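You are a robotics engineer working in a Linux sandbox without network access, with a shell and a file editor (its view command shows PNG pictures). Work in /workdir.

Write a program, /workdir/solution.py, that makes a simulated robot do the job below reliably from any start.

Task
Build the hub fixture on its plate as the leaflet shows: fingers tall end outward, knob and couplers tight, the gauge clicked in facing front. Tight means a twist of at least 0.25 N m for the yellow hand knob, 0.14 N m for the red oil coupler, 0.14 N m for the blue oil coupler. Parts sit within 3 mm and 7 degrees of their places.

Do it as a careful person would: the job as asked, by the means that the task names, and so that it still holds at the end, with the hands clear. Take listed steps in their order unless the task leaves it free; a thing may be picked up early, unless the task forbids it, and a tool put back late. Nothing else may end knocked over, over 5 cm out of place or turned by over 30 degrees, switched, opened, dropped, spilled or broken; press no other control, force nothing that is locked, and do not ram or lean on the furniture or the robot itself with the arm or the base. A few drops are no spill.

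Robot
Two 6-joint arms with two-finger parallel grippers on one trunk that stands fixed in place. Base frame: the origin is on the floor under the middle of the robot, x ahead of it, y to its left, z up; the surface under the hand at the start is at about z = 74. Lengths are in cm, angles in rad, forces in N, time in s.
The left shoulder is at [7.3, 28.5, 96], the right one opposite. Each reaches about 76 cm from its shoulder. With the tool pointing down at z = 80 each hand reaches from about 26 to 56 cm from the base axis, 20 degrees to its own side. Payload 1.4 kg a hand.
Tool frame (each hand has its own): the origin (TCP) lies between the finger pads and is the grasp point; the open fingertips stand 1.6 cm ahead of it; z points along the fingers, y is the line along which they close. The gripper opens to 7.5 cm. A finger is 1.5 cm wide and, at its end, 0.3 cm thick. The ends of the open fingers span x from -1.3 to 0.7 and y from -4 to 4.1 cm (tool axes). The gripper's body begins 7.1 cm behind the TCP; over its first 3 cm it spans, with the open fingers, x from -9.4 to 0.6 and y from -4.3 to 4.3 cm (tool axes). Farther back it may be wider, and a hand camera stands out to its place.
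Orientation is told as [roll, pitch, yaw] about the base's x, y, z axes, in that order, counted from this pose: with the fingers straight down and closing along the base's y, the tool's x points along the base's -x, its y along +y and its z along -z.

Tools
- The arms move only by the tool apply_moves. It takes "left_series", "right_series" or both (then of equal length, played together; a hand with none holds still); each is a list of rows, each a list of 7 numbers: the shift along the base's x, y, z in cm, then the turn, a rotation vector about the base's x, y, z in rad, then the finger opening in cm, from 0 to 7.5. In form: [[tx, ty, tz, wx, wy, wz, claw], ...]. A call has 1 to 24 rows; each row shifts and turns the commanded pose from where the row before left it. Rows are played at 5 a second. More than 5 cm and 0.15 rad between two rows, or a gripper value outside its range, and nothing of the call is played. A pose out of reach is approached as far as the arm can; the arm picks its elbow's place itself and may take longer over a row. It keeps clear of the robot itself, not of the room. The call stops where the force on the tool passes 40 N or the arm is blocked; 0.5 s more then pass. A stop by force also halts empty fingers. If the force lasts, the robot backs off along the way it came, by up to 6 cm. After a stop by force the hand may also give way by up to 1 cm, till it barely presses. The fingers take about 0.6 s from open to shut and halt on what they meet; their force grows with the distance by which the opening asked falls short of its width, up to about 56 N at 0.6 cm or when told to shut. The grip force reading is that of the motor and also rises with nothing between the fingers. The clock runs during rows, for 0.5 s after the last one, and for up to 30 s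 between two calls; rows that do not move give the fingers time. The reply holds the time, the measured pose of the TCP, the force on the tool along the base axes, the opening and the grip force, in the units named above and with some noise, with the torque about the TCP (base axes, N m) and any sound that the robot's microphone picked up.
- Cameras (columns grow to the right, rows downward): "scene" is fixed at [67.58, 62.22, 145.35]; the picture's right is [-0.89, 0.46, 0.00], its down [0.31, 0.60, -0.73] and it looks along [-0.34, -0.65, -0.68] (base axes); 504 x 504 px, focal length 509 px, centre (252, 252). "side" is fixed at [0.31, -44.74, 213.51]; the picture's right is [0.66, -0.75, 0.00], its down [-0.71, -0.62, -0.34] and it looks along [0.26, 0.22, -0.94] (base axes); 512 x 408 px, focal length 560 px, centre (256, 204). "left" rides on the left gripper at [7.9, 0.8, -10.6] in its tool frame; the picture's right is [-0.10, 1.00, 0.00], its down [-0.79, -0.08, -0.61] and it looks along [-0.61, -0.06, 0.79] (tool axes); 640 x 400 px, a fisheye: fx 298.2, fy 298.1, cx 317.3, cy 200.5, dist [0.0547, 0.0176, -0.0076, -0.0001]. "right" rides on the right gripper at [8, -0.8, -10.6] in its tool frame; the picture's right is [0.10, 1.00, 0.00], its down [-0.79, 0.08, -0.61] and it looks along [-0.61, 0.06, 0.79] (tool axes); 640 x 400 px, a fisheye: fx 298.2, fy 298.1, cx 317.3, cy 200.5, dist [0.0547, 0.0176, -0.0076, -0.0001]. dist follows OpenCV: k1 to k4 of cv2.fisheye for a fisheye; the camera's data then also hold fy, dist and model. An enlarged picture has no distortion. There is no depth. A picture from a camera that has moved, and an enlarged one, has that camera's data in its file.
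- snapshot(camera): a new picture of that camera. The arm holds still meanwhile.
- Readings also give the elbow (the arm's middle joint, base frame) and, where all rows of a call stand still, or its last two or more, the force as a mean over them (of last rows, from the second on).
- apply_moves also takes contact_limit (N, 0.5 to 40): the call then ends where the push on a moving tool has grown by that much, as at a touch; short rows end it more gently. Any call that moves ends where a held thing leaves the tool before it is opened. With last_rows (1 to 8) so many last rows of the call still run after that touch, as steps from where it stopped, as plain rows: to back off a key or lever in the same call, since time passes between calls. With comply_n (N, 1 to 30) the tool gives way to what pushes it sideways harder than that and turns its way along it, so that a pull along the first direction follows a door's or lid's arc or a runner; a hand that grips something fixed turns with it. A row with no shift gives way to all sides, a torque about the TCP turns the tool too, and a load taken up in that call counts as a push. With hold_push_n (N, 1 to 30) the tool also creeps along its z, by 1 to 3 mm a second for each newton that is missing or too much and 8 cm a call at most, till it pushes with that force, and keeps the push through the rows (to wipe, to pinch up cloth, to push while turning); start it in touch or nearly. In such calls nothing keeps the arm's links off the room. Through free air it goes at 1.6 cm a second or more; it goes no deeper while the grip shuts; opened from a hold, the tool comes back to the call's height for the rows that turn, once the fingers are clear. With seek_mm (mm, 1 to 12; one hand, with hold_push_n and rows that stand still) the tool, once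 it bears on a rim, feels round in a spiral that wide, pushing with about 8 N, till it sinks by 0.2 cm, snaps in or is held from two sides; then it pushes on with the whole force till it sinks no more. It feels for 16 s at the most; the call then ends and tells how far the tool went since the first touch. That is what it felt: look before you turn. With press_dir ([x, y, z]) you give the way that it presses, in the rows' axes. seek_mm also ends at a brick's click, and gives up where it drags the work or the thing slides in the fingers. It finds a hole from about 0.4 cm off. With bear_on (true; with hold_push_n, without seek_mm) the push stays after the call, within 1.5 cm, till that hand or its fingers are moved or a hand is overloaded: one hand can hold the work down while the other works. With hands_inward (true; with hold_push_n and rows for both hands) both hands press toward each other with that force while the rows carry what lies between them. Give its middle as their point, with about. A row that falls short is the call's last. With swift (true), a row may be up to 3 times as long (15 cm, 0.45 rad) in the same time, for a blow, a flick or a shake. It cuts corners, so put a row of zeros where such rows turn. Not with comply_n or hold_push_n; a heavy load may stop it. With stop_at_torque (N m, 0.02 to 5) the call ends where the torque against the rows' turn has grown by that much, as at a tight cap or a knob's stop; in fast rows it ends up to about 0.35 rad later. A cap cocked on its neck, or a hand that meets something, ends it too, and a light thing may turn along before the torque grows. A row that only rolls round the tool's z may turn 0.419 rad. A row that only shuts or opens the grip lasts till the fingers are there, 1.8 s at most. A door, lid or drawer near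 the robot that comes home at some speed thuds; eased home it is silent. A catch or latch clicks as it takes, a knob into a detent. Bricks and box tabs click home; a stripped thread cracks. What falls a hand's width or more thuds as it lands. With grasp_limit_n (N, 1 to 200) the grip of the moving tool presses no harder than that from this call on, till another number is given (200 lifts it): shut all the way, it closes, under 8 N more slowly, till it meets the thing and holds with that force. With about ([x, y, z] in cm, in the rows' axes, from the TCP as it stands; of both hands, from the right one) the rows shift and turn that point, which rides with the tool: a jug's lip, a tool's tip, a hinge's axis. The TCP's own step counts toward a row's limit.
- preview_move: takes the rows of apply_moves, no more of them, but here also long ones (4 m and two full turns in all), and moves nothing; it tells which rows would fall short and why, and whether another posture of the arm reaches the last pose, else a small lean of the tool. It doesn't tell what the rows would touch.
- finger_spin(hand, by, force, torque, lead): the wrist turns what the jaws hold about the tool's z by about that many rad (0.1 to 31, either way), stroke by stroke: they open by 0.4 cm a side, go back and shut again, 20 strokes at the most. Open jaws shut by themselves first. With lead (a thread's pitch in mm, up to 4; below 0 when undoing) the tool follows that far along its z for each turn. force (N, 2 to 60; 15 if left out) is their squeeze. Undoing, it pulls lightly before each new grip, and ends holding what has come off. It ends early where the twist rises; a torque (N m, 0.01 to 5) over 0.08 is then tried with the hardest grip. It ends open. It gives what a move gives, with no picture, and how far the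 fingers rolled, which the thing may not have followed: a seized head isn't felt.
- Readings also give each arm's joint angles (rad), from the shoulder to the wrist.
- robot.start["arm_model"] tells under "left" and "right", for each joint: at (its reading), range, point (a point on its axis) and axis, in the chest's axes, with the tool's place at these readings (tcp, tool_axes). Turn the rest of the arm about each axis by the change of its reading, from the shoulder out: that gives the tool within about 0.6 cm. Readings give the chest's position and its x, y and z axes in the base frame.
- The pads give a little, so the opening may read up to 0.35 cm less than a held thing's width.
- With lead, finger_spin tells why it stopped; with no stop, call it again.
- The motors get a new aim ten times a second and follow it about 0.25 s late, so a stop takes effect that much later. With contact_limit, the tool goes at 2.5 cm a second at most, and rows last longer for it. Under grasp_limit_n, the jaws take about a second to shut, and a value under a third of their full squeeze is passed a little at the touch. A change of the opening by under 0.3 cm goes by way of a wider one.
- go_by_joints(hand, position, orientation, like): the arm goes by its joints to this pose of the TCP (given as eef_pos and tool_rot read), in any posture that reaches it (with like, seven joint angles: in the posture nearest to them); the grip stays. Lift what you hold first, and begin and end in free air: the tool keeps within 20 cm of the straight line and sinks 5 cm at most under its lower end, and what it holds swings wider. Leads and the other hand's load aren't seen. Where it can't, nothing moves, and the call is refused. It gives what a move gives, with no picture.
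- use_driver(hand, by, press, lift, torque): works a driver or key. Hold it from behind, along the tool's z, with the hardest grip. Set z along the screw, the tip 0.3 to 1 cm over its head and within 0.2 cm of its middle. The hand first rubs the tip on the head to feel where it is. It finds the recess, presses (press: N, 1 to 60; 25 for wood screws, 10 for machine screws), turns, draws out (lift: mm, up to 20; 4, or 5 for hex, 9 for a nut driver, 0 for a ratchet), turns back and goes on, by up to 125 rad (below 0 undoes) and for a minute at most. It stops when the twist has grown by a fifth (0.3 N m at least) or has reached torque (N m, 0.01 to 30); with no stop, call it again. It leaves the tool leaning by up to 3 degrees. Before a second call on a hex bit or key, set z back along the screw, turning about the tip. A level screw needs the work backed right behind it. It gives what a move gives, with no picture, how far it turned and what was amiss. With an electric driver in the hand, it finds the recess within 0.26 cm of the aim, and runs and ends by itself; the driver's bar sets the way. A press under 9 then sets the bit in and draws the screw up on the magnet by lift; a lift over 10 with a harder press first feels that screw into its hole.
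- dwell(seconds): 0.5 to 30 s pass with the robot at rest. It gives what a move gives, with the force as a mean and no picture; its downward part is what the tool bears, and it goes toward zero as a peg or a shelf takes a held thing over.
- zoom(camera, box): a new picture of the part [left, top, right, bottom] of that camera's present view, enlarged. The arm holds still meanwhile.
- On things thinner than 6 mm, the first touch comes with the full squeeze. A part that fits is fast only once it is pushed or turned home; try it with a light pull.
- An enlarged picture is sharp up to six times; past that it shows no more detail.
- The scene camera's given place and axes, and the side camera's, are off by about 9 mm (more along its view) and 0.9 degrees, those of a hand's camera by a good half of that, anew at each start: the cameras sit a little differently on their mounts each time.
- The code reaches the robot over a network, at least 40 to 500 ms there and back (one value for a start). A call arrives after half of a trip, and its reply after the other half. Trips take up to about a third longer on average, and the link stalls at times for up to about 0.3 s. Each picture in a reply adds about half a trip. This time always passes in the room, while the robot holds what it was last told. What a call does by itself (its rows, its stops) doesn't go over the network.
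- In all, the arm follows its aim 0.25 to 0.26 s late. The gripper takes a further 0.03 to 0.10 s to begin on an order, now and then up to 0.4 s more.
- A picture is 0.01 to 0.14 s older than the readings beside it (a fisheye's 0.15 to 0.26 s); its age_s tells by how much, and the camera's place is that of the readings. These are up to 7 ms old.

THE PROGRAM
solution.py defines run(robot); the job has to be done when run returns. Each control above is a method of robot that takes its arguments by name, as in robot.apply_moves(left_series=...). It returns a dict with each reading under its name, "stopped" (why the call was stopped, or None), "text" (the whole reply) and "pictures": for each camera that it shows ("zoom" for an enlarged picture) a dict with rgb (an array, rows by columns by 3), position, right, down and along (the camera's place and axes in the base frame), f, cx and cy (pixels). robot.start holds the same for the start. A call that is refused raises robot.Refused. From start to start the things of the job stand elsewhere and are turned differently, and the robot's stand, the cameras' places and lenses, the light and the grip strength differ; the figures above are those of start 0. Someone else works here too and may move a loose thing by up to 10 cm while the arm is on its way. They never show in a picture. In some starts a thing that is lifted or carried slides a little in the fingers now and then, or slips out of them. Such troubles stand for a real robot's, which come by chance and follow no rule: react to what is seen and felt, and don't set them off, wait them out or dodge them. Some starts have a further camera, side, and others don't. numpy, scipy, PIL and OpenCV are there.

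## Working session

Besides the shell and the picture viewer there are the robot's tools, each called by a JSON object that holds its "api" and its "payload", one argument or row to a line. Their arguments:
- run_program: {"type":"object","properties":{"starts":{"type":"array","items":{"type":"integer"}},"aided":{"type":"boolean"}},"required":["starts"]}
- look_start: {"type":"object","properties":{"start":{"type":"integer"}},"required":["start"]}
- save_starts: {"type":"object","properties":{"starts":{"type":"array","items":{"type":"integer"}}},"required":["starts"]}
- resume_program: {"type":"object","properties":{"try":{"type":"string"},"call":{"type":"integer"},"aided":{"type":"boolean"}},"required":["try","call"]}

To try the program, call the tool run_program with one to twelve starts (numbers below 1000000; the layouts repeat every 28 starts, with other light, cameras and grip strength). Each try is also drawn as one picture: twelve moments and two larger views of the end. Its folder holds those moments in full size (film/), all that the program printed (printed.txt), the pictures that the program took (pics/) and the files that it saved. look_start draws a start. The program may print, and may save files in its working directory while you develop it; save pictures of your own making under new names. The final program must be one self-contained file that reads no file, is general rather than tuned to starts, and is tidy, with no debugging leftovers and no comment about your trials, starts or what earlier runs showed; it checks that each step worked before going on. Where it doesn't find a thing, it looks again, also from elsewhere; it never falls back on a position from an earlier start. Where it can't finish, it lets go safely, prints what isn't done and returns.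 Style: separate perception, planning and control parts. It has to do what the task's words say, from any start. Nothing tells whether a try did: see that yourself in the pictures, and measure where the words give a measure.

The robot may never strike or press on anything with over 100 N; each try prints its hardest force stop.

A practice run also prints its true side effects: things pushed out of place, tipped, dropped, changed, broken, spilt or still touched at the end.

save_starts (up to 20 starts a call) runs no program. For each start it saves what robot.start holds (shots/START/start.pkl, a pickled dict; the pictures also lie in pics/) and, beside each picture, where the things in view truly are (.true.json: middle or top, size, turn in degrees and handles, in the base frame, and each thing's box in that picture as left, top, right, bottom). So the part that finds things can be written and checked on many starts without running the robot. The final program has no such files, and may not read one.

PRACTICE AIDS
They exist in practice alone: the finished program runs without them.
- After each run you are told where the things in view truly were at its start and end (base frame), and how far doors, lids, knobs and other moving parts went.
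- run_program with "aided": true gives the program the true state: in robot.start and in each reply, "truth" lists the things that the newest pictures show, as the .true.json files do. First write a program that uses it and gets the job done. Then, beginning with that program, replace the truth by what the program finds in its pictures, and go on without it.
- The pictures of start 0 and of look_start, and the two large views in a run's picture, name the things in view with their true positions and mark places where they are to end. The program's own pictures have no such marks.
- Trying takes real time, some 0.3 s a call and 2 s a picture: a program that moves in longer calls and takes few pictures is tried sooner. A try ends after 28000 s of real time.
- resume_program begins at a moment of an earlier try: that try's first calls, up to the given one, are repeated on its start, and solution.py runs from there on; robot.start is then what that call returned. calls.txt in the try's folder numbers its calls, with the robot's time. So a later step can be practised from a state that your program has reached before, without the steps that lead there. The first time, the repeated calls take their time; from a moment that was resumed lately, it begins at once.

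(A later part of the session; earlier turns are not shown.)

```bash
cd /workdir; cat src/k_job.py src/l_handling.py
```

```text
# =============================================================================
# The job
# =============================================================================

BENCH_SPOTS = [(-2, 20), (12, 8), (10, 33), (-4, 40), (-18, 30), (-16, 8),
               (-16, -14), (-3, -25), (12, -17), (12, -38), (-3, -44), (-18, -38)]


class Workshop:
    """Both arms and the scene: moving about, looking and calibrating."""

    def __init__(self, robot):
        self.arms = [Arm(robot, "right"), Arm(robot, "left")]
        self.scene, self.sightings, self.views, self.busy = Scene(), [], [], None

    def travel(self, arm, goal, load=None, skip=()):
        """Take an arm through free air, with the other one out of the way."""
        if self.busy not in (None, arm):
            self.park(self.busy)
        self.busy = arm
        for _ in range(3):
            gap = max(arm.gap, arm.opening)
            arm.follow(plan_route(self.scene, arm.linkage, arm.joints, goal, gap, load, skip))
            if np.abs(arm.joints - goal).max() < 0.06:
                return
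        raise Trouble(f"the {arm.side} arm does not get where it should")

    def park(self, arm):
        self.busy = None
        self.travel(arm, PARKED)
        self.busy = None

    def note_plate(self, view, fit):
        if fit.support > 0.55 and fit.count > 200:
            self.sightings.append(Sighting(view.linkage, view.joints, inverse(view.frame) @ fit.frame, fit.information))
            plate = self.scene.plate if "plate" in self.scene.fixed else upright(
                *fit.frame[:2, 3], TABLE_Z + PLATE_THICKNESS, yaw_of(fit.frame))
            self.scene.set_plate(calibrate([arm.linkage for arm in self.arms], self.sightings, plate, 2))
            return True
        return False

    def sight_plate(self, arm):
        view = arm.look()
        self.views.append(view)
        fit = Fit(None)
        if "plate" in self.scene.fixed:
            fit = fit_shape(view, PLATE, self.scene.plate, [1] * 3 + [0.03] * 3, (16, 8, 4, 3))
        if fit.support < 0.7:
            fit = max(fit, find_plate(view), key=lambda fit: fit.support * fit.count)
        view.forget()
        note(view, "plate", [(PLATE, fit.frame)], fit.support, fit.count)  #D
        return self.note_plate(view, fit)

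    def first_sight(self, arm):
        """Look round from high above the table until the plate shows, and measure the camera's mount."""
        linkage, seen = arm.linkage, False
        for attempt, (y, x) in enumerate(itertools.product((-8, -22, 8), (40, 33, 47))):
            if "plate" in self.scene.fixed:
                joints = plan_view(self.scene, linkage, carry(self.scene.plate, (0, -4, 0.5)), 36, 60 * DEG,
                                   0.2 * attempt * (-1) ** attempt)
            else:
                joints = linkage.joints(tool_pose((x, y, 99), 0.3 * linkage.mirror, 0.25))
            if joints is not None and joint_margin(joints) > 0:
                self.travel(arm, joints)
                if not linkage.mount_information.any():
                    measure_mount(arm.look(carry(arm.tool, (0, 0, -0.5)), 14), arm.tool)
                seen = self.sight_plate(arm) or seen
                if seen and linkage.mount_information.any():
                    return
        raise Trouble(f"the {arm.side} camera does not find the plate")

    def set_up(self, arm):
        """Calibrate an arm by views of the plate from all round."""
        self.first_sight(arm)
        for distance, elevation, swing in ((32, 65, 0), (27, 75, 50), (30, 80, 105), (26, 50, 30), (25, 80, 0),
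                                           (26, 50, -30), (27, 75, -50), (30, 80, -105)):
            joints = plan_view(self.scene, arm.linkage, carry(self.scene.plate, (0, -4, 0.5)),
                               distance, elevation * DEG, swing * DEG)
            if joints is not None:
                self.travel(arm, joints)
                self.sight_plate(arm)

    def missing(self):
        return [kind for kind, count in COUNTS.items() if sum(part.kind is kind for part in self.scene.parts) < count]

    def scan(self, arm, reach=40):
        """Zoom in on whatever this camera shows that is not known yet, and take in the parts among it."""
        scene, view, fallen = self.scene, arm.look(), []
        for pixel, kinds in strange_patches(view, scene, self.missing(), reach):
            kinds = [kind for kind in kinds if kind in self.missing()]
            point = view.on_level(pixel, scene.level_at(view, pixel) + 1.5)
            if not kinds:
                continue
            close = arm.look(point, max(9, 3.6 * max(kind.radius for kind in kinds)))
            match = identify(close, scene, close.project(point), kinds)
            note(close, "scan", [(match.kind.shape, match.frame)] if match.kind else [], match.kind and match.kind.name, match.score)  #D
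            if match.score > SURE and stands(match.frame):
                scene.admit(Thing(match.kind.shape, match.frame, match.kind))
            elif match.score > SURE - 0.06:
                fallen.append(match)
        for match in sorted(fallen, key=by_score, reverse=True):
            if match.kind in self.missing() and scene.has_place_for(match.kind, match.frame):
                self.inspect(arm, match)

    def go_above(self, arm, point, skip=()):
        """Take the arm's camera close above a point, if it can get there."""
        joints = plan_view(self.scene, arm.linkage, point, 22, 75 * DEG, 0.0, skip=[self.scene.fixed["plate"], *skip])
        if joints is not None:
            self.travel(arm, joints)

    def inspect(self, arm, match):
        """Take in what seems to be a fallen part if a look from close above bears it out."""
        kind, point = match.kind, carry(match.frame, match.kind.middle)
        self.go_above(arm, point)
        view = arm.look(point, max(12, 3.6 * kind.radius))
        match = identify(view, self.scene, view.project(point), [kind])
        note(view, "inspect", [(kind.shape, match.frame)], kind.name, match.score, match.support)  #D
        if match.score > SURE:
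            self.scene.admit(Thing(kind.shape, match.frame, kind))

    def sweep(self, spots, swing=0.0, elevation=85 * DEG):
        """Look down at spots of the bench, given in the plate's axes, while parts are missing."""
        for x, y in spots:
            target = carry(self.scene.plate, (x, y, 0.5))
            for arm in sorted(self.arms, key=lambda arm: np.linalg.norm(target - arm.linkage.shoulder)
                              - 8 * (arm is self.busy)) if self.missing() else ():
                heading = math.atan2(*(target - arm.linkage.shoulder)[1::-1])
                joints = plan_view(self.scene, arm.linkage, target, 30, elevation, swing - heading,
                                   skip=self.scene.things([self.scene.fixed["stand"]]))
                if joints is not None:
                    self.travel(arm, joints)
                    self.scan(arm)
                    break

    def survey(self):
        right, left = self.arms
        scene = self.scene
        self.park(left)
        self.set_up(right)
        self.set_up(left)
        for view in self.views:
            view.locate()
        leaflet = find_leaflet(self.views, scene)
        if leaflet is not None:
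            scene.fixed["leaflet"] = Thing(LEAFLET, leaflet)
        self.views = []
        for kind in (RED_COUPLER, BLUE_COUPLER, GAUGE):
            scene.parts.append(Thing(kind.shape, scene.rack_seat(kind.name), kind))
        self.search()

    def search(self, near=None):
        """Look for the parts that are missing: first round a point, then all over the bench, from side after side."""
        if near is not None:
            x, y = carry(inverse(self.scene.plate), near)[:2]
            self.sweep([(x, y), (x - 7, y + 9), (x + 7, y + 9), (x + 7, y - 9), (x - 7, y - 9)])
        for swing, elevation in ((0, 85), (50, 70), (-50, 70)):
            self.sweep(BENCH_SPOTS, swing * DEG, elevation * DEG)
        log("missing", [kind.name for kind in self.missing()])  #D


class Load:
    """A part in a hand.

    Known in the tool frame are its pose as last seen (held) and as it was taken, and the ray on which it was found.
    Its place in the fixture is known as planned (goal) and as last seen (seat).
    """

    def __init__(self, part, hold, held, ray):
        self.part, self.kind, self.arm, self.planned = part, part.kind, hold.arm, hold.grip
        self.width, self.held, self.taken, self.ray = part.kind.widths[hold.grip.across], held, held, ray
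        self.goal, self.seat = None, None

    @property
    def grip(self):
        return self.planned._replace(tool=inverse(self.held))

    @property
    def frame(self):
        return self.arm.tool @ self.held

    def tool_for(self, frame, height=0.0):
        return shifted(frame, height * UP) @ inverse(self.held)

    @property
    def offset(self):
        return (self.frame - self.seat)[:3, 3]

    @property
    def height(self):
        return self.offset[2]

    @property
    def gripped(self):
        return -0.45 < self.arm.gap - self.width < 0.2


class Handler(Workshop):
    """Taking parts up and putting them down."""

    def __init__(self, robot):
        super().__init__(robot)
        self.load, self.last_seen = None, None

    def forget(self, part):
        self.last_seen = part.middle
        self.scene.parts.remove(part)

    def confirm(self, arm, part):
        """Settle from close above where and how a loose part rests; one that is gone is forgotten."""
        self.go_above(arm, part.middle, [part])
        view = arm.look(part.middle, max(12, 3.6 * part.kind.radius))
        match = match_anew(view, self.scene, part, rematch(view, self.scene, part))
        note(view, "confirm", [(part.kind.shape, match.frame)], match.score, match.support)  #D
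        if not credible(match):
            self.forget(part)
            raise Trouble(f"the {part.kind.name} is not where it was")
        log("confirm", part.kind.name, match.score, twist_of(inverse(part.frame) @ match.frame))  #D
        part.move(match.frame)
        part.confirmed = True

    def refind(self, arm, part):
        """Look closely at a loose part and take over where it and its neighbours are now; gives whether it shows."""
        scene, kind = self.scene, part.kind
        view = arm.look(part.middle, max(13, 2.8 * kind.radius))
        match = rematch(view, scene, part)
        match = match if part.confirmed else match_anew(view, scene, part, match)
        note(view, "refind", [(kind.shape, match.frame)], match.score, match.support)  #D
        if not (credible(match) and rests_alike(match, part)):
            return part.confirmed and (match.score > 0.3 or shown_share(
                view, kind, part.frame, scene.screens(view, part.middle, [part])) < 0.6)
        log("refind", kind.name, match.score, twist_of(inverse(part.frame) @ match.frame))  #D
        part.move(match.frame)
        for other in scene.parts:
            if (other is not part and not other.fitted and view.inside(view.project(other.middle), 20)
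                    and np.linalg.norm(other.middle - part.middle) < 4 + kind.radius):
                match = rematch(view, scene, other)
                log("  neighbour", other.kind.name, match.score, match.kind and (match.frame - other.frame)[:3, 3])  #D
                other.move(match.frame if match.score > SURE + 0.1 else other.frame)
        return True

    def take(self, hold):
        """Pick a part up. Gives False, with the hand still empty, if the part's place calls for a new plan."""
        arm, site, tool = hold.arm, hold.site, hold.frame @ hold.grip.tool
        part, kind, squared, way = site.part, site.kind, inverse(site.frame) @ hold.frame, site.way(tool)
        arm.opening = hold.opening
        self.travel(arm, arm.linkage.joints(shifted(tool, site.rise * way)))
        if not self.refind(arm, part):
            part.blocked += [tool] if part.confirmed else []
            self.confirm(arm, part)
            return False
        part.confirmed = False
        tool, ray = part.frame @ squared @ hold.grip.tool, unit(part.middle - arm.linkage.camera(arm.joints)[:3, 3])
        shift, swing = np.linalg.norm(twist_of(inverse(site.frame) @ part.frame).reshape(2, 3), axis=1)
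        if (shift > 1.0 or swing > 0.15 or joint_margin(arm.linkage.joints(tool)) < 0.02
                or site.room(arm.linkage, tool, hold.opening) < -site.leeway - 0.05):
            return False
        self.reach_round(arm, part, tool, way)
        arm.grip(0, kind.force)
        log("gripped", kind.name, arm.gap, arm.reply[arm.side + "_finger_force"])  #D
        held = inverse(arm.tool) @ part.frame @ squared
        held[1, 3] = inverse(hold.grip.tool)[1, 3]
        load = Load(part, hold, held, ray @ arm.tool[:3, :3])
        if not load.gripped:
            arm.grip(hold.opening, kind.force)
            part.blocked.append(tool)
            raise Trouble(f"the {kind.name} is not between the pads")
        self.load, arm.point, arm.lift = load, carry(held, kind.middle), kind.weight
        arm.glide(shifted(arm.tool, 1.5 * way), shifted(arm.tool, site.rise * way), step=1.5)
        self.sight_load()
        return True

    @staticmethod
    def reach_round(arm, part, tool, way):
        """Lower the open fingers round a part."""
        clear = max(1.0, part.high[2] + 0.5 - carry(tool, PAD)[:, 2].min())
        arm.glide(shifted(tool, clear * way))
        arm.descend(tool, clear, step=0.6, way=way)
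        for tries_left in (3, 2, 1, 0):
            miss = carry(arm.tool, TIP) - carry(tool, TIP)
            log("  at grasp", miss, turn_vector(arm.tool[:3, :3] @ tool[:3, :3].T) / DEG)  #D
            if not (tries_left and 0.2 < np.abs(miss).max() < 1.0):
                break
            arm.follow([arm.linkage.joints(tool)])
        if np.linalg.norm(miss[:2]) > 0.38 or not -0.35 < miss[2] < 0.45:
            part.blocked.append(tool)
            raise Trouble(f"the fingers do not get round the {part.kind.name}")

    def sight_load(self, view=None):
        """See how the load sits in the hand."""
        load = self.load
        view = view or load.arm.look(carry(load.frame, load.kind.middle), max(8, 2.8 * load.kind.radius))
        tool = view.linkage.tool(view.joints)
        fit = fit_held(view, load.kind, load.taken, load.ray, self.scene.screens(view, carry(tool, TIP), [load.part]))
        unscreened = len(seen_edges(view, load.kind.shape, inverse(view.frame) @ fit.frame)[0])
        note(view, "held", [(load.kind.shape, fit.frame)], fit.support, fit.count)  #D
        log("held", fit.support, fit.count, unscreened, (fit.frame - tool @ load.taken)[:3, 3], turn_vector((inverse(tool) @ fit.frame)[:3, :3] @ load.taken[:3, :3].T) / DEG, load.arm.gap)  #D
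        in_sight = fit.count >= max(25, 0.55 * unscreened)
        if in_sight and fit.support > 0.45:
            load.held = inverse(tool) @ fit.frame
            if np.linalg.norm((load.held - load.taken)[:3, 3]) > 0.15:
                load.taken = load.held
        load.part.move(tool @ load.held)
        if not load.gripped or in_sight and fit.support < 0.3:
            raise Trouble(f"the {load.kind.name} is not in the hand as it should be")

    def bring(self, frame, height):
        """Carry the load to this height above a pose."""
        load, linkage = self.load, self.load.arm.linkage
        if (min(joint_margin(linkage.joints(load.tool_for(frame, rise))) for rise in (0, height)) < 0
                or posture_room(self.scene, linkage, linkage.joints(load.tool_for(frame)), load.width,
                                skip=[load.part], enough=0) < -0.3):
            raise Trouble(f"the {load.kind.name} cannot be put there as it is held")
        self.travel(load.arm, linkage.joints(load.tool_for(frame, height + 1.2)),
                    carry(load.held, load.kind.skin), [load.part])
        load.arm.descend(load.tool_for(frame, height), 1.2)
        load.part.move(load.frame)

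    def release(self, opening, rise):
        """Stop pushing, let go and rise clear."""
        load, arm = self.load, self.load.arm
        arm.lift = 0.0
        arm.follow([arm.joints], free=False)
        load.part.move(load.frame)
        arm.grip(opening, load.kind.force)
        self.load = None
        arm.rise(rise)

    def set_down(self, hold):
        """Let the load settle on the table from this pose."""
        load, frame = self.load, hold.frame
        self.bring(frame, 1.5)
        self.sight_load()
        load.arm.descend(load.tool_for(frame), 1.5, -0.5, free=False)
        log("set down", (load.frame - frame)[:3, 3], load.arm.reply[load.arm.side + "_ft_force"])  #D
        self.release(hold.opening, HOVER)
        load.part.move(load.kind.settled(load.part.frame, TABLE_Z))
        load.part.landings.append(load.part.middle)

    def put_aside(self):
        """Put the load on a free spot of the table, as upright as can be."""
        load, best = self.load, None
        for site in landings(self.scene, load.part, load.arm, load.grip.across):
            best = site.hold(load.arm, load.grip, best.cost if best else np.inf) or best
        if not best:
            raise Trouble(f"there is no place to put the {load.kind.name} down")
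        self.set_down(best)

    def abandon(self):
        """Give up a load that is gone or hangs in an unknown way: let go of what is left low over the table."""
        load, arm = self.load, self.load.arm
        self.load, arm.lift = None, 0.0
        load.part.move(load.frame)
        self.forget(load.part)
        if arm.gap > 0.4:
            for spot in handy_spots(self.scene, load.part, [arm], arm.tool[:3, 3], 1):
                heading = math.atan2(*(spot - arm.linkage.shoulder)[1::-1])
                low = pad_on(spot + 0.6 * load.kind.height * UP, heading, 15 * DEG)
                self.last_seen = spot
                self.travel(arm, arm.linkage.joints(shifted(low, HOVER * UP)))
                arm.glide(low, step=1.0, free=False)
        arm.grip(min(OPEN, load.width + 1.0))

    def recover(self):
        """After trouble: get the hand clear, put down what it still holds, and look for what has gone astray."""
        load = self.load
        if load:
            try:
                load.arm.lift = load.kind.weight
                load.arm.grip(0, load.kind.force)
                if load.gripped:
                    load.arm.rise(self.clearance(load))
                    self.sight_load()
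                    self.put_aside()
            except Trouble as trouble:
                log("!! while putting aside:", trouble)  #D
            if self.load:
                self.abandon()
        if self.busy:
            self.busy.rise(max(2.0, TABLE_Z + 14 - self.busy.tool[2, 3]))
        near, self.last_seen = self.last_seen, None
        if near is not None:
            self.search(near)

    def clearance(self, load):
        """How far the load must rise to come free of the fixture."""
        return max(2.5, self.scene.spitted(load.frame))
```

```bash
cd /workdir; cat src/e_scene.py src/f_finding.py
```

```text
# =============================================================================
# The scene as far as it is known
# =============================================================================

class Thing:
    """A shape at its place in the room.

    A part also has a kind and a history: whether it has just been confirmed from above, the grips that have failed
    on it, the tool poses that did not get round it, and the spots where it was put down.
    """

    def __init__(self, shape, frame, kind=None):
        self.shape, self.kind, self.fitted, self.confirmed = shape, kind, False, False
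        self.failed, self.blocked, self.landings = [], [], []
        self.move(frame)

    def distrust(self, grip, tool):
        """What it costs to try again something like that which has failed."""
        return (0.8 * sum(np.abs(failed - grip.tool).max() < 0.3 for failed in self.failed)
                + 1.0 * sum(abs(blocked[:3, 1] @ tool[:3, 1]) > 0.85 and np.linalg.norm((blocked - tool)[:3, 3]) < 4
                            for blocked in self.blocked))

    def move(self, frame):
        corners = carry(frame, self.shape.corners)
        self.frame, self.back, self.low, self.high = frame, inverse(frame), corners.min(axis=0), corners.max(axis=0)

    @property
    def middle(self):
        return (self.low + self.high) / 2


class Scene:
    def __init__(self):
        self.fixed, self.parts = {"stand": Thing(STAND, np.eye(4))}, []

    @property
    def plate(self):
        return self.fixed["plate"].frame

    def set_plate(self, frame):
        """Put the plate at this pose, and the things around it where they belong on the bench."""
        self.fixed["plate"] = Thing(PLATE, frame)
        for name, (shape, x, y) in BENCH_PLAN.items():
            self.fixed[name] = Thing(shape, frame @ pose((x, y, -PLATE_THICKNESS)))

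    def things(self, skip=()):
        return [thing for thing in [*self.fixed.values(), *self.parts] if thing not in skip]

    def assembly(self, frame):
        """The plate and the fitted parts as one shape in this frame, and the things that do not belong to it."""
        shape, members = Shape(1.0), [self.fixed["plate"]] + [part for part in self.parts if part.fitted]
        for member in members:
            shape.add(member.shape, inverse(frame) @ member.frame)
        return shape, self.outlines(members + [self.fixed["stand"]])

    def grown(self, last):
        """The fixed things, and the fixture as it will be when the last part of this kind is due."""
        scene, kinds = Scene(), list(SEATS)
        scene.fixed = self.fixed
        scene.parts = [Thing(kind.shape, seat) for kind in kinds[:kinds.index(last) + 1]
                       for seat in self.plate @ SEATS[kind]][:-1]
        return scene

    def open_seats(self, kind):
        taken = [part.frame[:3, 3] for part in self.parts if part.kind is kind and part.fitted]
        return [seat for seat in self.plate @ SEATS[kind]
                if all(np.linalg.norm(seat[:3, 3] - place) > 1 for place in taken)]

    def level_at(self, view, pixel):
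        """The height of the flat surface on which a part rests that shows at this pixel."""
        others = [part for part in self.parts if part.kind is not BODY or not part.fitted]
        others += [self.fixed["stand"], self.fixed["leaflet"]]
        for level in TABLE_Z + np.array([PLATE_THICKNESS + MANIFOLD_HEIGHT, PLATE_THICKNESS + DISC_HEIGHT, RACK_HEIGHT, 1.5]):
            below = view.on_level(pixel, level + 0.7) - 0.8 * UP
            if self.room(below[None], np.zeros(1), others) < 0:
                return level
        return TABLE_Z

    def spitted(self, frame):
        """How far a part in this pose must rise to come well off the stud; zero if it is not on it."""
        x, y, z = carry(inverse(self.plate), frame[:3, 3])
        return STUD_HEIGHT + 1.5 - z if math.hypot(x, y) < 1.5 else 0.0

    def rack_seat(self, name):
        return self.fixed["rack"].frame @ pose((0, RACK_SEATS[name], RACK_HEIGHT))

    def loose(self, kind):
        return [part for part in self.parts if part.kind is kind and not part.fitted]

    def room(self, points, wanted, skip=(), enough=2.0):
        """The least distance from the points to anything, less what each wants; at most enough."""
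        columns, things = np.ascontiguousarray(points.T), self.things(skip)
        low, high = (columns - wanted).min(axis=1), (columns + wanted).max(axis=1)
        room = min(enough, low[2] - TABLE_Z)
        lows, highs = np.array([thing.low for thing in things]), np.array([thing.high for thing in things])
        for thing in itertools.compress(things, np.maximum(lows - high, low - highs).max(axis=1) < room):
            near = outside_box(columns, thing.low, thing.high) < wanted + room
            if near.any():
                room = thing.shape.room(thing.back[:3, :3] @ columns[:, near] + thing.back[:3, 3:], wanted[near], room)
        return room

    def outlines(self, skip=()):
        return [(thing.shape, thing.frame) for thing in self.things(skip)]

    def on_table(self, points, margin):
        local = carry(inverse(self.plate), points)[..., :2]
        return ((local > TABLE_SPAN[0] + margin) & (local < TABLE_SPAN[1] - margin)).all(axis=-1)

    def screens(self, view, point, skip=(), width=3.0):
        """The things that may stand between a camera and what lies within width of a point."""
        eye = view.frame[:3, 3]
        line = np.linspace(point, eye, 25)
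        return [(thing.shape, thing.frame) for thing in self.things([*skip, self.fixed["stand"]])
                if np.maximum(thing.low - line, line - thing.high).max(axis=1).min() < width]

    def has_place_for(self, kind, frame):
        core = carry(frame, kind.balance + 0.6 * (kind.skin - kind.balance))
        return self.room(core, np.zeros(len(core))) > 0

    def admit(self, part):
        """Take in a part unless something else is in its place."""
        if self.has_place_for(part.kind, part.frame):
            self.parts.append(part)

    def hidden(self, eye, points, skip=(), margin=0.1):
        hidden = np.zeros(len(points), bool)
        for thing in self.things(skip):
            hidden |= thing.shape.hides(carry(thing.back, eye), carry(thing.back, points), margin)
        return hidden


# =============================================================================
# Perception: finding the plate and the parts
# =============================================================================

def table_hues(view, earlier):
    """The table's colour in this camera, if the picture shows enough of it."""
    hues = view.hues[:, ::3, ::3]
    teal = (hues[0] > 0.18) & (np.abs(hues[1]) < 0.3) & (hues[2] > 3.8)
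    return np.median(hues[:, teal], axis=1) if teal.mean() > 0.2 else earlier


def find_plate(view):
    """Fit the plate where a grey patch of its size lies amid the table's colour; gives the best fit."""
    step, best = 0.5, Fit(None)
    grid = np.stack(np.meshgrid(np.arange(10, 90, step), np.arange(-60, 50, step), indexing="ij"), axis=-1)
    pixels = view.project(np.dstack([grid, np.full(grid.shape[:2], TABLE_Z + PLATE_THICKNESS)]))
    paint = np.where(view.cover([], 3), 0, view.paint("steel") - view.paint("table"))
    plan = view.sample(paint.astype(np.float32), pixels) * view.inside(pixels)
    inner, outer = (cv2.boxFilter(plan, -1, (round(width / step), round(depth / step)), normalize=False)
                    for depth, width in ((17, 26), (24, 33)))
    scores = 2 * inner - outer
    middle = grid[np.unravel_index(scores.argmax(), scores.shape)]
    for yaw in (0, -0.1, 0.1):
        guess = upright(*middle, TABLE_Z + PLATE_THICKNESS, yaw) @ pose((0, 4, 0))
        fit = fit_shape(view, PLATE, slide_shape(view, PLATE, guess, 2.5)[0], [2, 2, 2, 0.06, 0.06, 0.1],
                        (16, 12, 8, 4, 3))
        best = max(best, fit, key=lambda fit: fit.support)
    return best


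def measure_mount(view, tool):
    """Learn from the gripper's fingers in the picture how the camera sits on the hand."""
    view.screens, linkage = [], view.linkage
    fit = fit_shape(view, finger_outline(view.gap), tool, [0.6] * 3 + [0.008] * 3, (40, 24, 16, 8, 4, 3))
    note(view, "mount", [(finger_outline(view.gap), fit.frame)], fit.support)  #D
    if fit.support > 0.6:
        mount = inverse(fit.frame) @ view.frame
        slopes = np.stack([twist_of(mount @ twist(-step) @ inverse(mount)) for step in 1e-4 * np.eye(6)], 1) / 1e-4
        linkage.mount_seen = twist_of(inverse(linkage.told_mount) @ mount)
        linkage.mount_information = 0.3 * slopes.T @ fit.information @ slopes


def stiffness_in(frame, spreads):
    """A prior for a twist in this frame, from spreads along and about the axes that the frame is given in."""
    axes = np.kron(np.eye(2), frame[:3, :3])
    return axes.T @ np.diag(np.array(spreads) ** -2.0) @ axes


def level_stiffness(frame, shift, height, lean, yaw):
    return stiffness_in(frame, [shift, shift, height, lean, lean, yaw])


def reaches_for(view, point, distance):
    """How far in pixels to look for edges, round by round, when a shape may be off by the distance."""
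    return [reach for reach in (48, 24, 12, 6) if reach < distance * view.scale_at(point)] + [4, 3]


def shown_share(view, kind, frame, others):
    """How much of a part's upper half neither the hand nor the other things hide."""
    points = carry(inverse(view.frame) @ frame, kind.skin[kind.skin[:, 2] >= kind.middle[2]])
    return np.mean(view.inside(view.pixels(points)) & ~view.screened(points, others, 0.0))


def fit_held(view, kind, held, ray, others=()):
    """Fit a part between the pads.

    It may sit farther along the ray on which it was seen, have slid down, or have swung about the line of closing.
    """
    tool, best, most = view.linkage.tool(view.joints), None, -np.inf
    stiffness = stiffness_in(held, [1, 1, 1, 0.006, 0.025, 0.01])
    doubts = np.vstack([0.06 * np.eye(3), 0.1 * (tool @ held)[2, :3], 0.35 * ray @ held[:3, :3]])
    stiffness[:3, :3] = np.linalg.inv(doubts.T @ doubts)
    starts = [(0, deep) for deep in (0, 0.35, -0.35, 0.7)] + [(slide, 0) for slide in (0.2, -0.2, 0.4, -0.4, 0.65, 0.9)]
    for swing in (0, -0.15, 0.15, -0.3, 0.3):
        for slide, deep in starts:
            prior = shifted(tool @ turned(held, about_y(swing), TIP), -slide * UP)
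            fit = fit_shape(view, kind.shape, shifted(prior, deep * tool[:3, :3] @ ray), stiffness, others=others, prior=prior)
            worth = fit.support - 0.12 * abs(slide) - 0.1 * abs(deep) - 0.15 * bool(swing)
            if worth > most:
                best, most = fit, worth
        if most > 0.6:
            break
    return best


def fit_resting(view, kind, frame, level, others):
    """Fit a part that is near this pose and rests on a level, which settles how far it is from the camera."""
    ray = unit(frame[:3, 3] - view.frame[:3, 3])
    prior = shifted(frame, (level - carry(frame, kind.skin)[:, 2].min()) * ray / min(ray[2], -0.2))
    fits = [fit_shape(view, kind.shape, shifted(prior, shift * unit(ray * (1, 1, 0))),
                      level_stiffness(prior, 0.3, 0.02, 0.01, 0.015), (6, 4, 3), others, prior)
            for shift in (0, -0.25, 0.25, -0.5, 0.5)]
    return max(fits, key=lambda fit: fit.support - 0.1 * np.linalg.norm((fit.frame - prior)[:3, 3]))


def fit_cocked(view, kind, seat, others):
    """Fit a part that has not sunk squarely into its seat."""
    best = Fit(seat)
    for about, degrees in itertools.product((about_y, about_x), (8, -8, 16, -16, 24, -24)):
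        guess = seat @ pose(0.5 * UP, about(degrees * DEG)) @ pose(-0.5 * UP)
        guess = shifted(guess, (seat[2, 3] - carry(guess, kind.skin)[:, 2].min()) * UP)
        fit = fit_shape(view, kind.shape, guess, level_stiffness(guess, 0.12, 0.2, 0.05, 0.03),
                        reaches_for(view, seat[:3, 3], 0.45), others)
        best = max(best, fit, key=lambda fit: fit.support * (fit.count > 20))
    return best


def lookalikes(scene, colour, skip=()):
    """The known things that may show this colour."""
    vivid = colour in ("yellow", "red", "blue", "pink")
    return [(thing.shape, thing.frame) for thing in scene.things(skip) if not vivid or thing is scene.fixed.get("leaflet")
            or thing.kind and colour in (thing.kind.colour, {GAUGE: "yellow", FINGER: "pink"}.get(thing.kind))]


def unexplained(view, scene, colour, skip=()):
    """The paint of a colour, undecided where the hand or a known thing that may have this colour is."""
    margin = round(max(3, 0.35 * view.scale_at(view.on_level(view.centre, TABLE_Z))))
    return np.where(view.cover(lookalikes(scene, colour, skip), margin), np.float32(0.5), view.paint(colour))


Match = collections.namedtuple("Match", "score support kind frame")
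NO_MATCH = Match(0.0, 0.0, None, None)
SURE = 0.56


def by_score(match):
    return match.score


def credible(match):
    """Whether a match will do for a part that is expected there."""
    return match.score > SURE - 0.06 or match.support > 0.6


def match_part(view, scene, kind, guesses, radius, paint, skip=()):
    """Fit the best few of the guessed resting poses, and judge them by edges and colour from 0 to 1."""
    others = scene.screens(view, guesses[0][:3, 3], skip, kind.radius + radius)
    slid = sorted((slide_shape(view, kind.shape, guess, radius, others, True, paint, kind.coloured(guess))
                   for guess in guesses), key=lambda entry: -entry[1])
    best, reaches = NO_MATCH, reaches_for(view, guesses[0][:3, 3], 0.45)
    telling = (paint != 0.5).astype(np.float32)
    for guess, _ in slid[:4]:
        spin = 0.001 if kind.period == ROUND and abs(guess[2, 2]) > 0.99 else 0.15
        fit = fit_shape(view, kind.shape, guess, level_stiffness(guess, 0.3, 0.03, 0.003, spin), reaches, others)
        shown = min(1.0, fit.count / (0.3 * len(kind.shape.points)))
        (inside, around), decided = (filling(view, image, kind.coloured(fit.frame))[:, 0] for image in (paint, telling))
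        score = shown * (fit.support + inside - around) / (1 + max(0.2, decided.mean()))
        best = max(best, Match(score, shown * fit.support, kind, fit.frame), key=by_score)
    return best._replace(frame=turn_by_holes(view, best.frame)) if best.kind is BODY else best


def rematch(view, scene, part):
    """Match a known part near where it was."""
    return match_part(view, scene, part.kind, [part.frame], 1.3, unexplained(view, scene, part.kind.colour, [part]), [part])


def match_anew(view, scene, part, match):
    """This match of a known part, or a clearly better one that finds it turned or fallen."""
    if match.score > 0.78:
        return match
    other = identify(view, scene, view.project(part.middle), [part.kind], [part])
    log("  other", match.score, other.score, lean_of(other.frame) / DEG if other.kind else 0)  #D
    return other if other.score > match.score + (0.02 if rests_alike(other, part) else 0.08) else match


def rests_alike(match, part):
    return match.kind is not None and match.frame[2, :3] @ part.frame[2, :3] > 0.95


def hole_at(view, frame, hole):
    """How much darker a spot of the body's top is than what is round it, and the radius of the dark patch."""
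    radii, angles = np.arange(0.025, 0.9, 0.05), np.arange(24) * 15 * DEG
    rings = np.dstack([hole + radii[:, None, None] * np.c_[np.cos(angles), np.sin(angles)], np.full((18, 24), DISC_HEIGHT)])
    points, eye = carry(inverse(view.frame) @ frame, rings), carry(inverse(frame), view.frame[:3, 3])
    pixels = view.pixels(points)
    if (not view.inside(pixels).all() or view.screened(points[-1]).any()
            or BODY.shape.hides(eye, rings[-1] + 0.15 * UP, 0.1).any()):
        return None
    reds = view.sample(view.tone, pixels)[..., 0]
    around, core = np.median(reds[-2:]), np.median(reds[4:8])
    return around - core, 0.4 + 0.05 * (reds[8:15] < (around + core) / 2).mean(axis=1).sum()


def turn_by_holes(view, frame):
    """The body's pockets look alike after each eighth of a turn; its wide dowel holes and its pin holes tell which."""
    def evidence(candidate):
        holes = zip((1, 1, -1, -1), (hole_at(view, candidate, hole) for hole in DOWEL_HOLES + PIN_HOLES))
        return sum(0.3 + sign * (hole[1] - 0.54) if hole[0] > 0.12 else -0.3 for sign, hole in holes if hole)

    turns = [frame @ upright(0, 0, 0, eighths * 45 * DEG) for eighths in (0, 1, -1, 2)]
    log("holes", [round(float(evidence(each)), 3) for each in turns])  #D
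    return max(turns, key=lambda candidate: evidence(candidate) + 0.04 * (candidate is turns[0]))


def rests_at(view, scene, pixel, kind, standing):
    """The resting poses of a kind whose middle shows at the pixel."""
    if standing and kind.name in RACK_SEATS:
        seat = scene.rack_seat(kind.name)
        if np.linalg.norm(view.on_level(pixel, carry(seat, kind.middle)[2]) - carry(seat, kind.middle)) < 2.5:
            return [seat]
    level = scene.level_at(view, pixel)
    return [shifted(rest, (*view.on_level(pixel, level + carry(rest, kind.middle)[2])[:2], level))
            for rest in kind.rests(standing)]


def seeds(view, scene, colour, free, reach):
    """The innermost pixel and the area in cm2 of each patch of a colour in the free part of the picture."""
    paint = (view.paint(colour) > 0.7) & free
    _, labels, stats, _ = cv2.connectedComponentsWithStats(paint.astype(np.uint8))
    depth = cv2.distanceTransform(np.pad(paint, 1).astype(np.uint8), cv2.DIST_L2, 3)[1:-1, 1:-1]
    for index in np.flatnonzero(stats[1:, cv2.CC_STAT_AREA] >= 12) + 1:
        left, top, width, height, area = stats[index]
        window = np.s_[top:top + height, left:left + width]
        inner = np.where(labels[window] == index, depth[window], 0)
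        rows, columns = np.nonzero(inner >= 0.8 * inner.max())
        pixel = np.array([left + columns[len(rows) // 2], top + rows[len(rows) // 2]], float)
        point = view.on_level(pixel, TABLE_Z + 2)
        if (inner.max() > 1.5 and view.inside(pixel, 6) and scene.on_table(point, 0.3)
                and np.linalg.norm(point - view.frame[:3, 3]) < reach):
            yield pixel, area / view.scale_at(point) ** 2


def identify(view, scene, pixel, kinds, skip=()):
    """The kind and the resting pose that explain the patch at this pixel best."""
    paint, best = unexplained(view, scene, kinds[0].colour, skip), NO_MATCH
    for standing, kind in itertools.product((True, False), kinds):
        if standing or best.score < 0.78:
            rests = rests_at(view, scene, pixel, kind, standing)
            match = match_part(view, scene, kind, rests, 0.6 * kind.radius + 1.0, paint, skip)
            best = max(best, match._replace(score=match.score - 0.05 * (not standing)), key=by_score)
    return best


def strange_patches(view, scene, kinds, reach):
    """Patches within reach of the camera that nothing known explains, each with the kinds that it may be of."""
    for colour in ("yellow", "red", "blue", "mauve", "black", "steel"):
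        telltale = "pink" if colour == "mauve" else colour
        if any(kind.colour == colour for kind in kinds):
            free = ~view.cover(lookalikes(scene, telltale), 4)
            for pixel, area in sorted(seeds(view, scene, telltale, free, reach), key=lambda seed: -seed[1]):
                if not view.cover(lookalikes(scene, telltale), 3)[int(pixel[1]), int(pixel[0])]:
                    yield pixel, [kind for kind in kinds if kind.colour == colour
                                  and 0.25 * kind.radius ** 2 < area < 5 * kind.radius * max(kind.radius, kind.height)]


def find_leaflet(views, scene):
    """The leaflet's pose, from where behind the plate no view shows bare table."""
    step = 0.5
    grid = np.stack(np.meshgrid(np.arange(0, 50, step), np.arange(-60, 60, step), indexing="ij"), axis=-1)
    points = carry(scene.plate, np.dstack([grid, np.full(grid.shape[:2], -PLATE_THICKNESS)]))
    bare = np.zeros(grid.shape[:2], np.float32)
    for view in views:
        pixels = view.project(points)
        near = view.inside(pixels) & (np.linalg.norm(points - view.frame[:3, 3], axis=2) < 60)
        bare += near * view.sample(view.paint("table"), pixels)
        view.forget()
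    bare, best = np.minimum(bare / 2, 1), (-np.inf, None)
    rim = np.array([(0, y, -1, 0) for y in range(-20, 21)]
                   + [(x, 20.5 * sign, 0, sign) for x in range(1, 14) for sign in (1, -1)])
    spots = grid[16:60, 60:180].reshape(-1, 2)
    for yaw in np.arange(-24, 25, 2) * DEG:
        inner, outer = ((spots[:, None] + (rim[:, :2] + side * rim[:, 2:]) @ about_z(yaw)[:2, :2].T - grid[0, 0]) / step
                        for side in (-0.8, 0.8))
        scores = (View.sample(bare, outer[..., ::-1]) - View.sample(bare, inner[..., ::-1])).mean(axis=1)
        best = max(best, (scores.max(), upright(*spots[scores.argmax()], -PLATE_THICKNESS, yaw)),
                   key=lambda entry: entry[0])
    log("leaflet", best[0], best[1][:2, 3], yaw_of(best[1]) / DEG)  #D
    return scene.plate @ best[1] if best[0] > 0.4 else None
```

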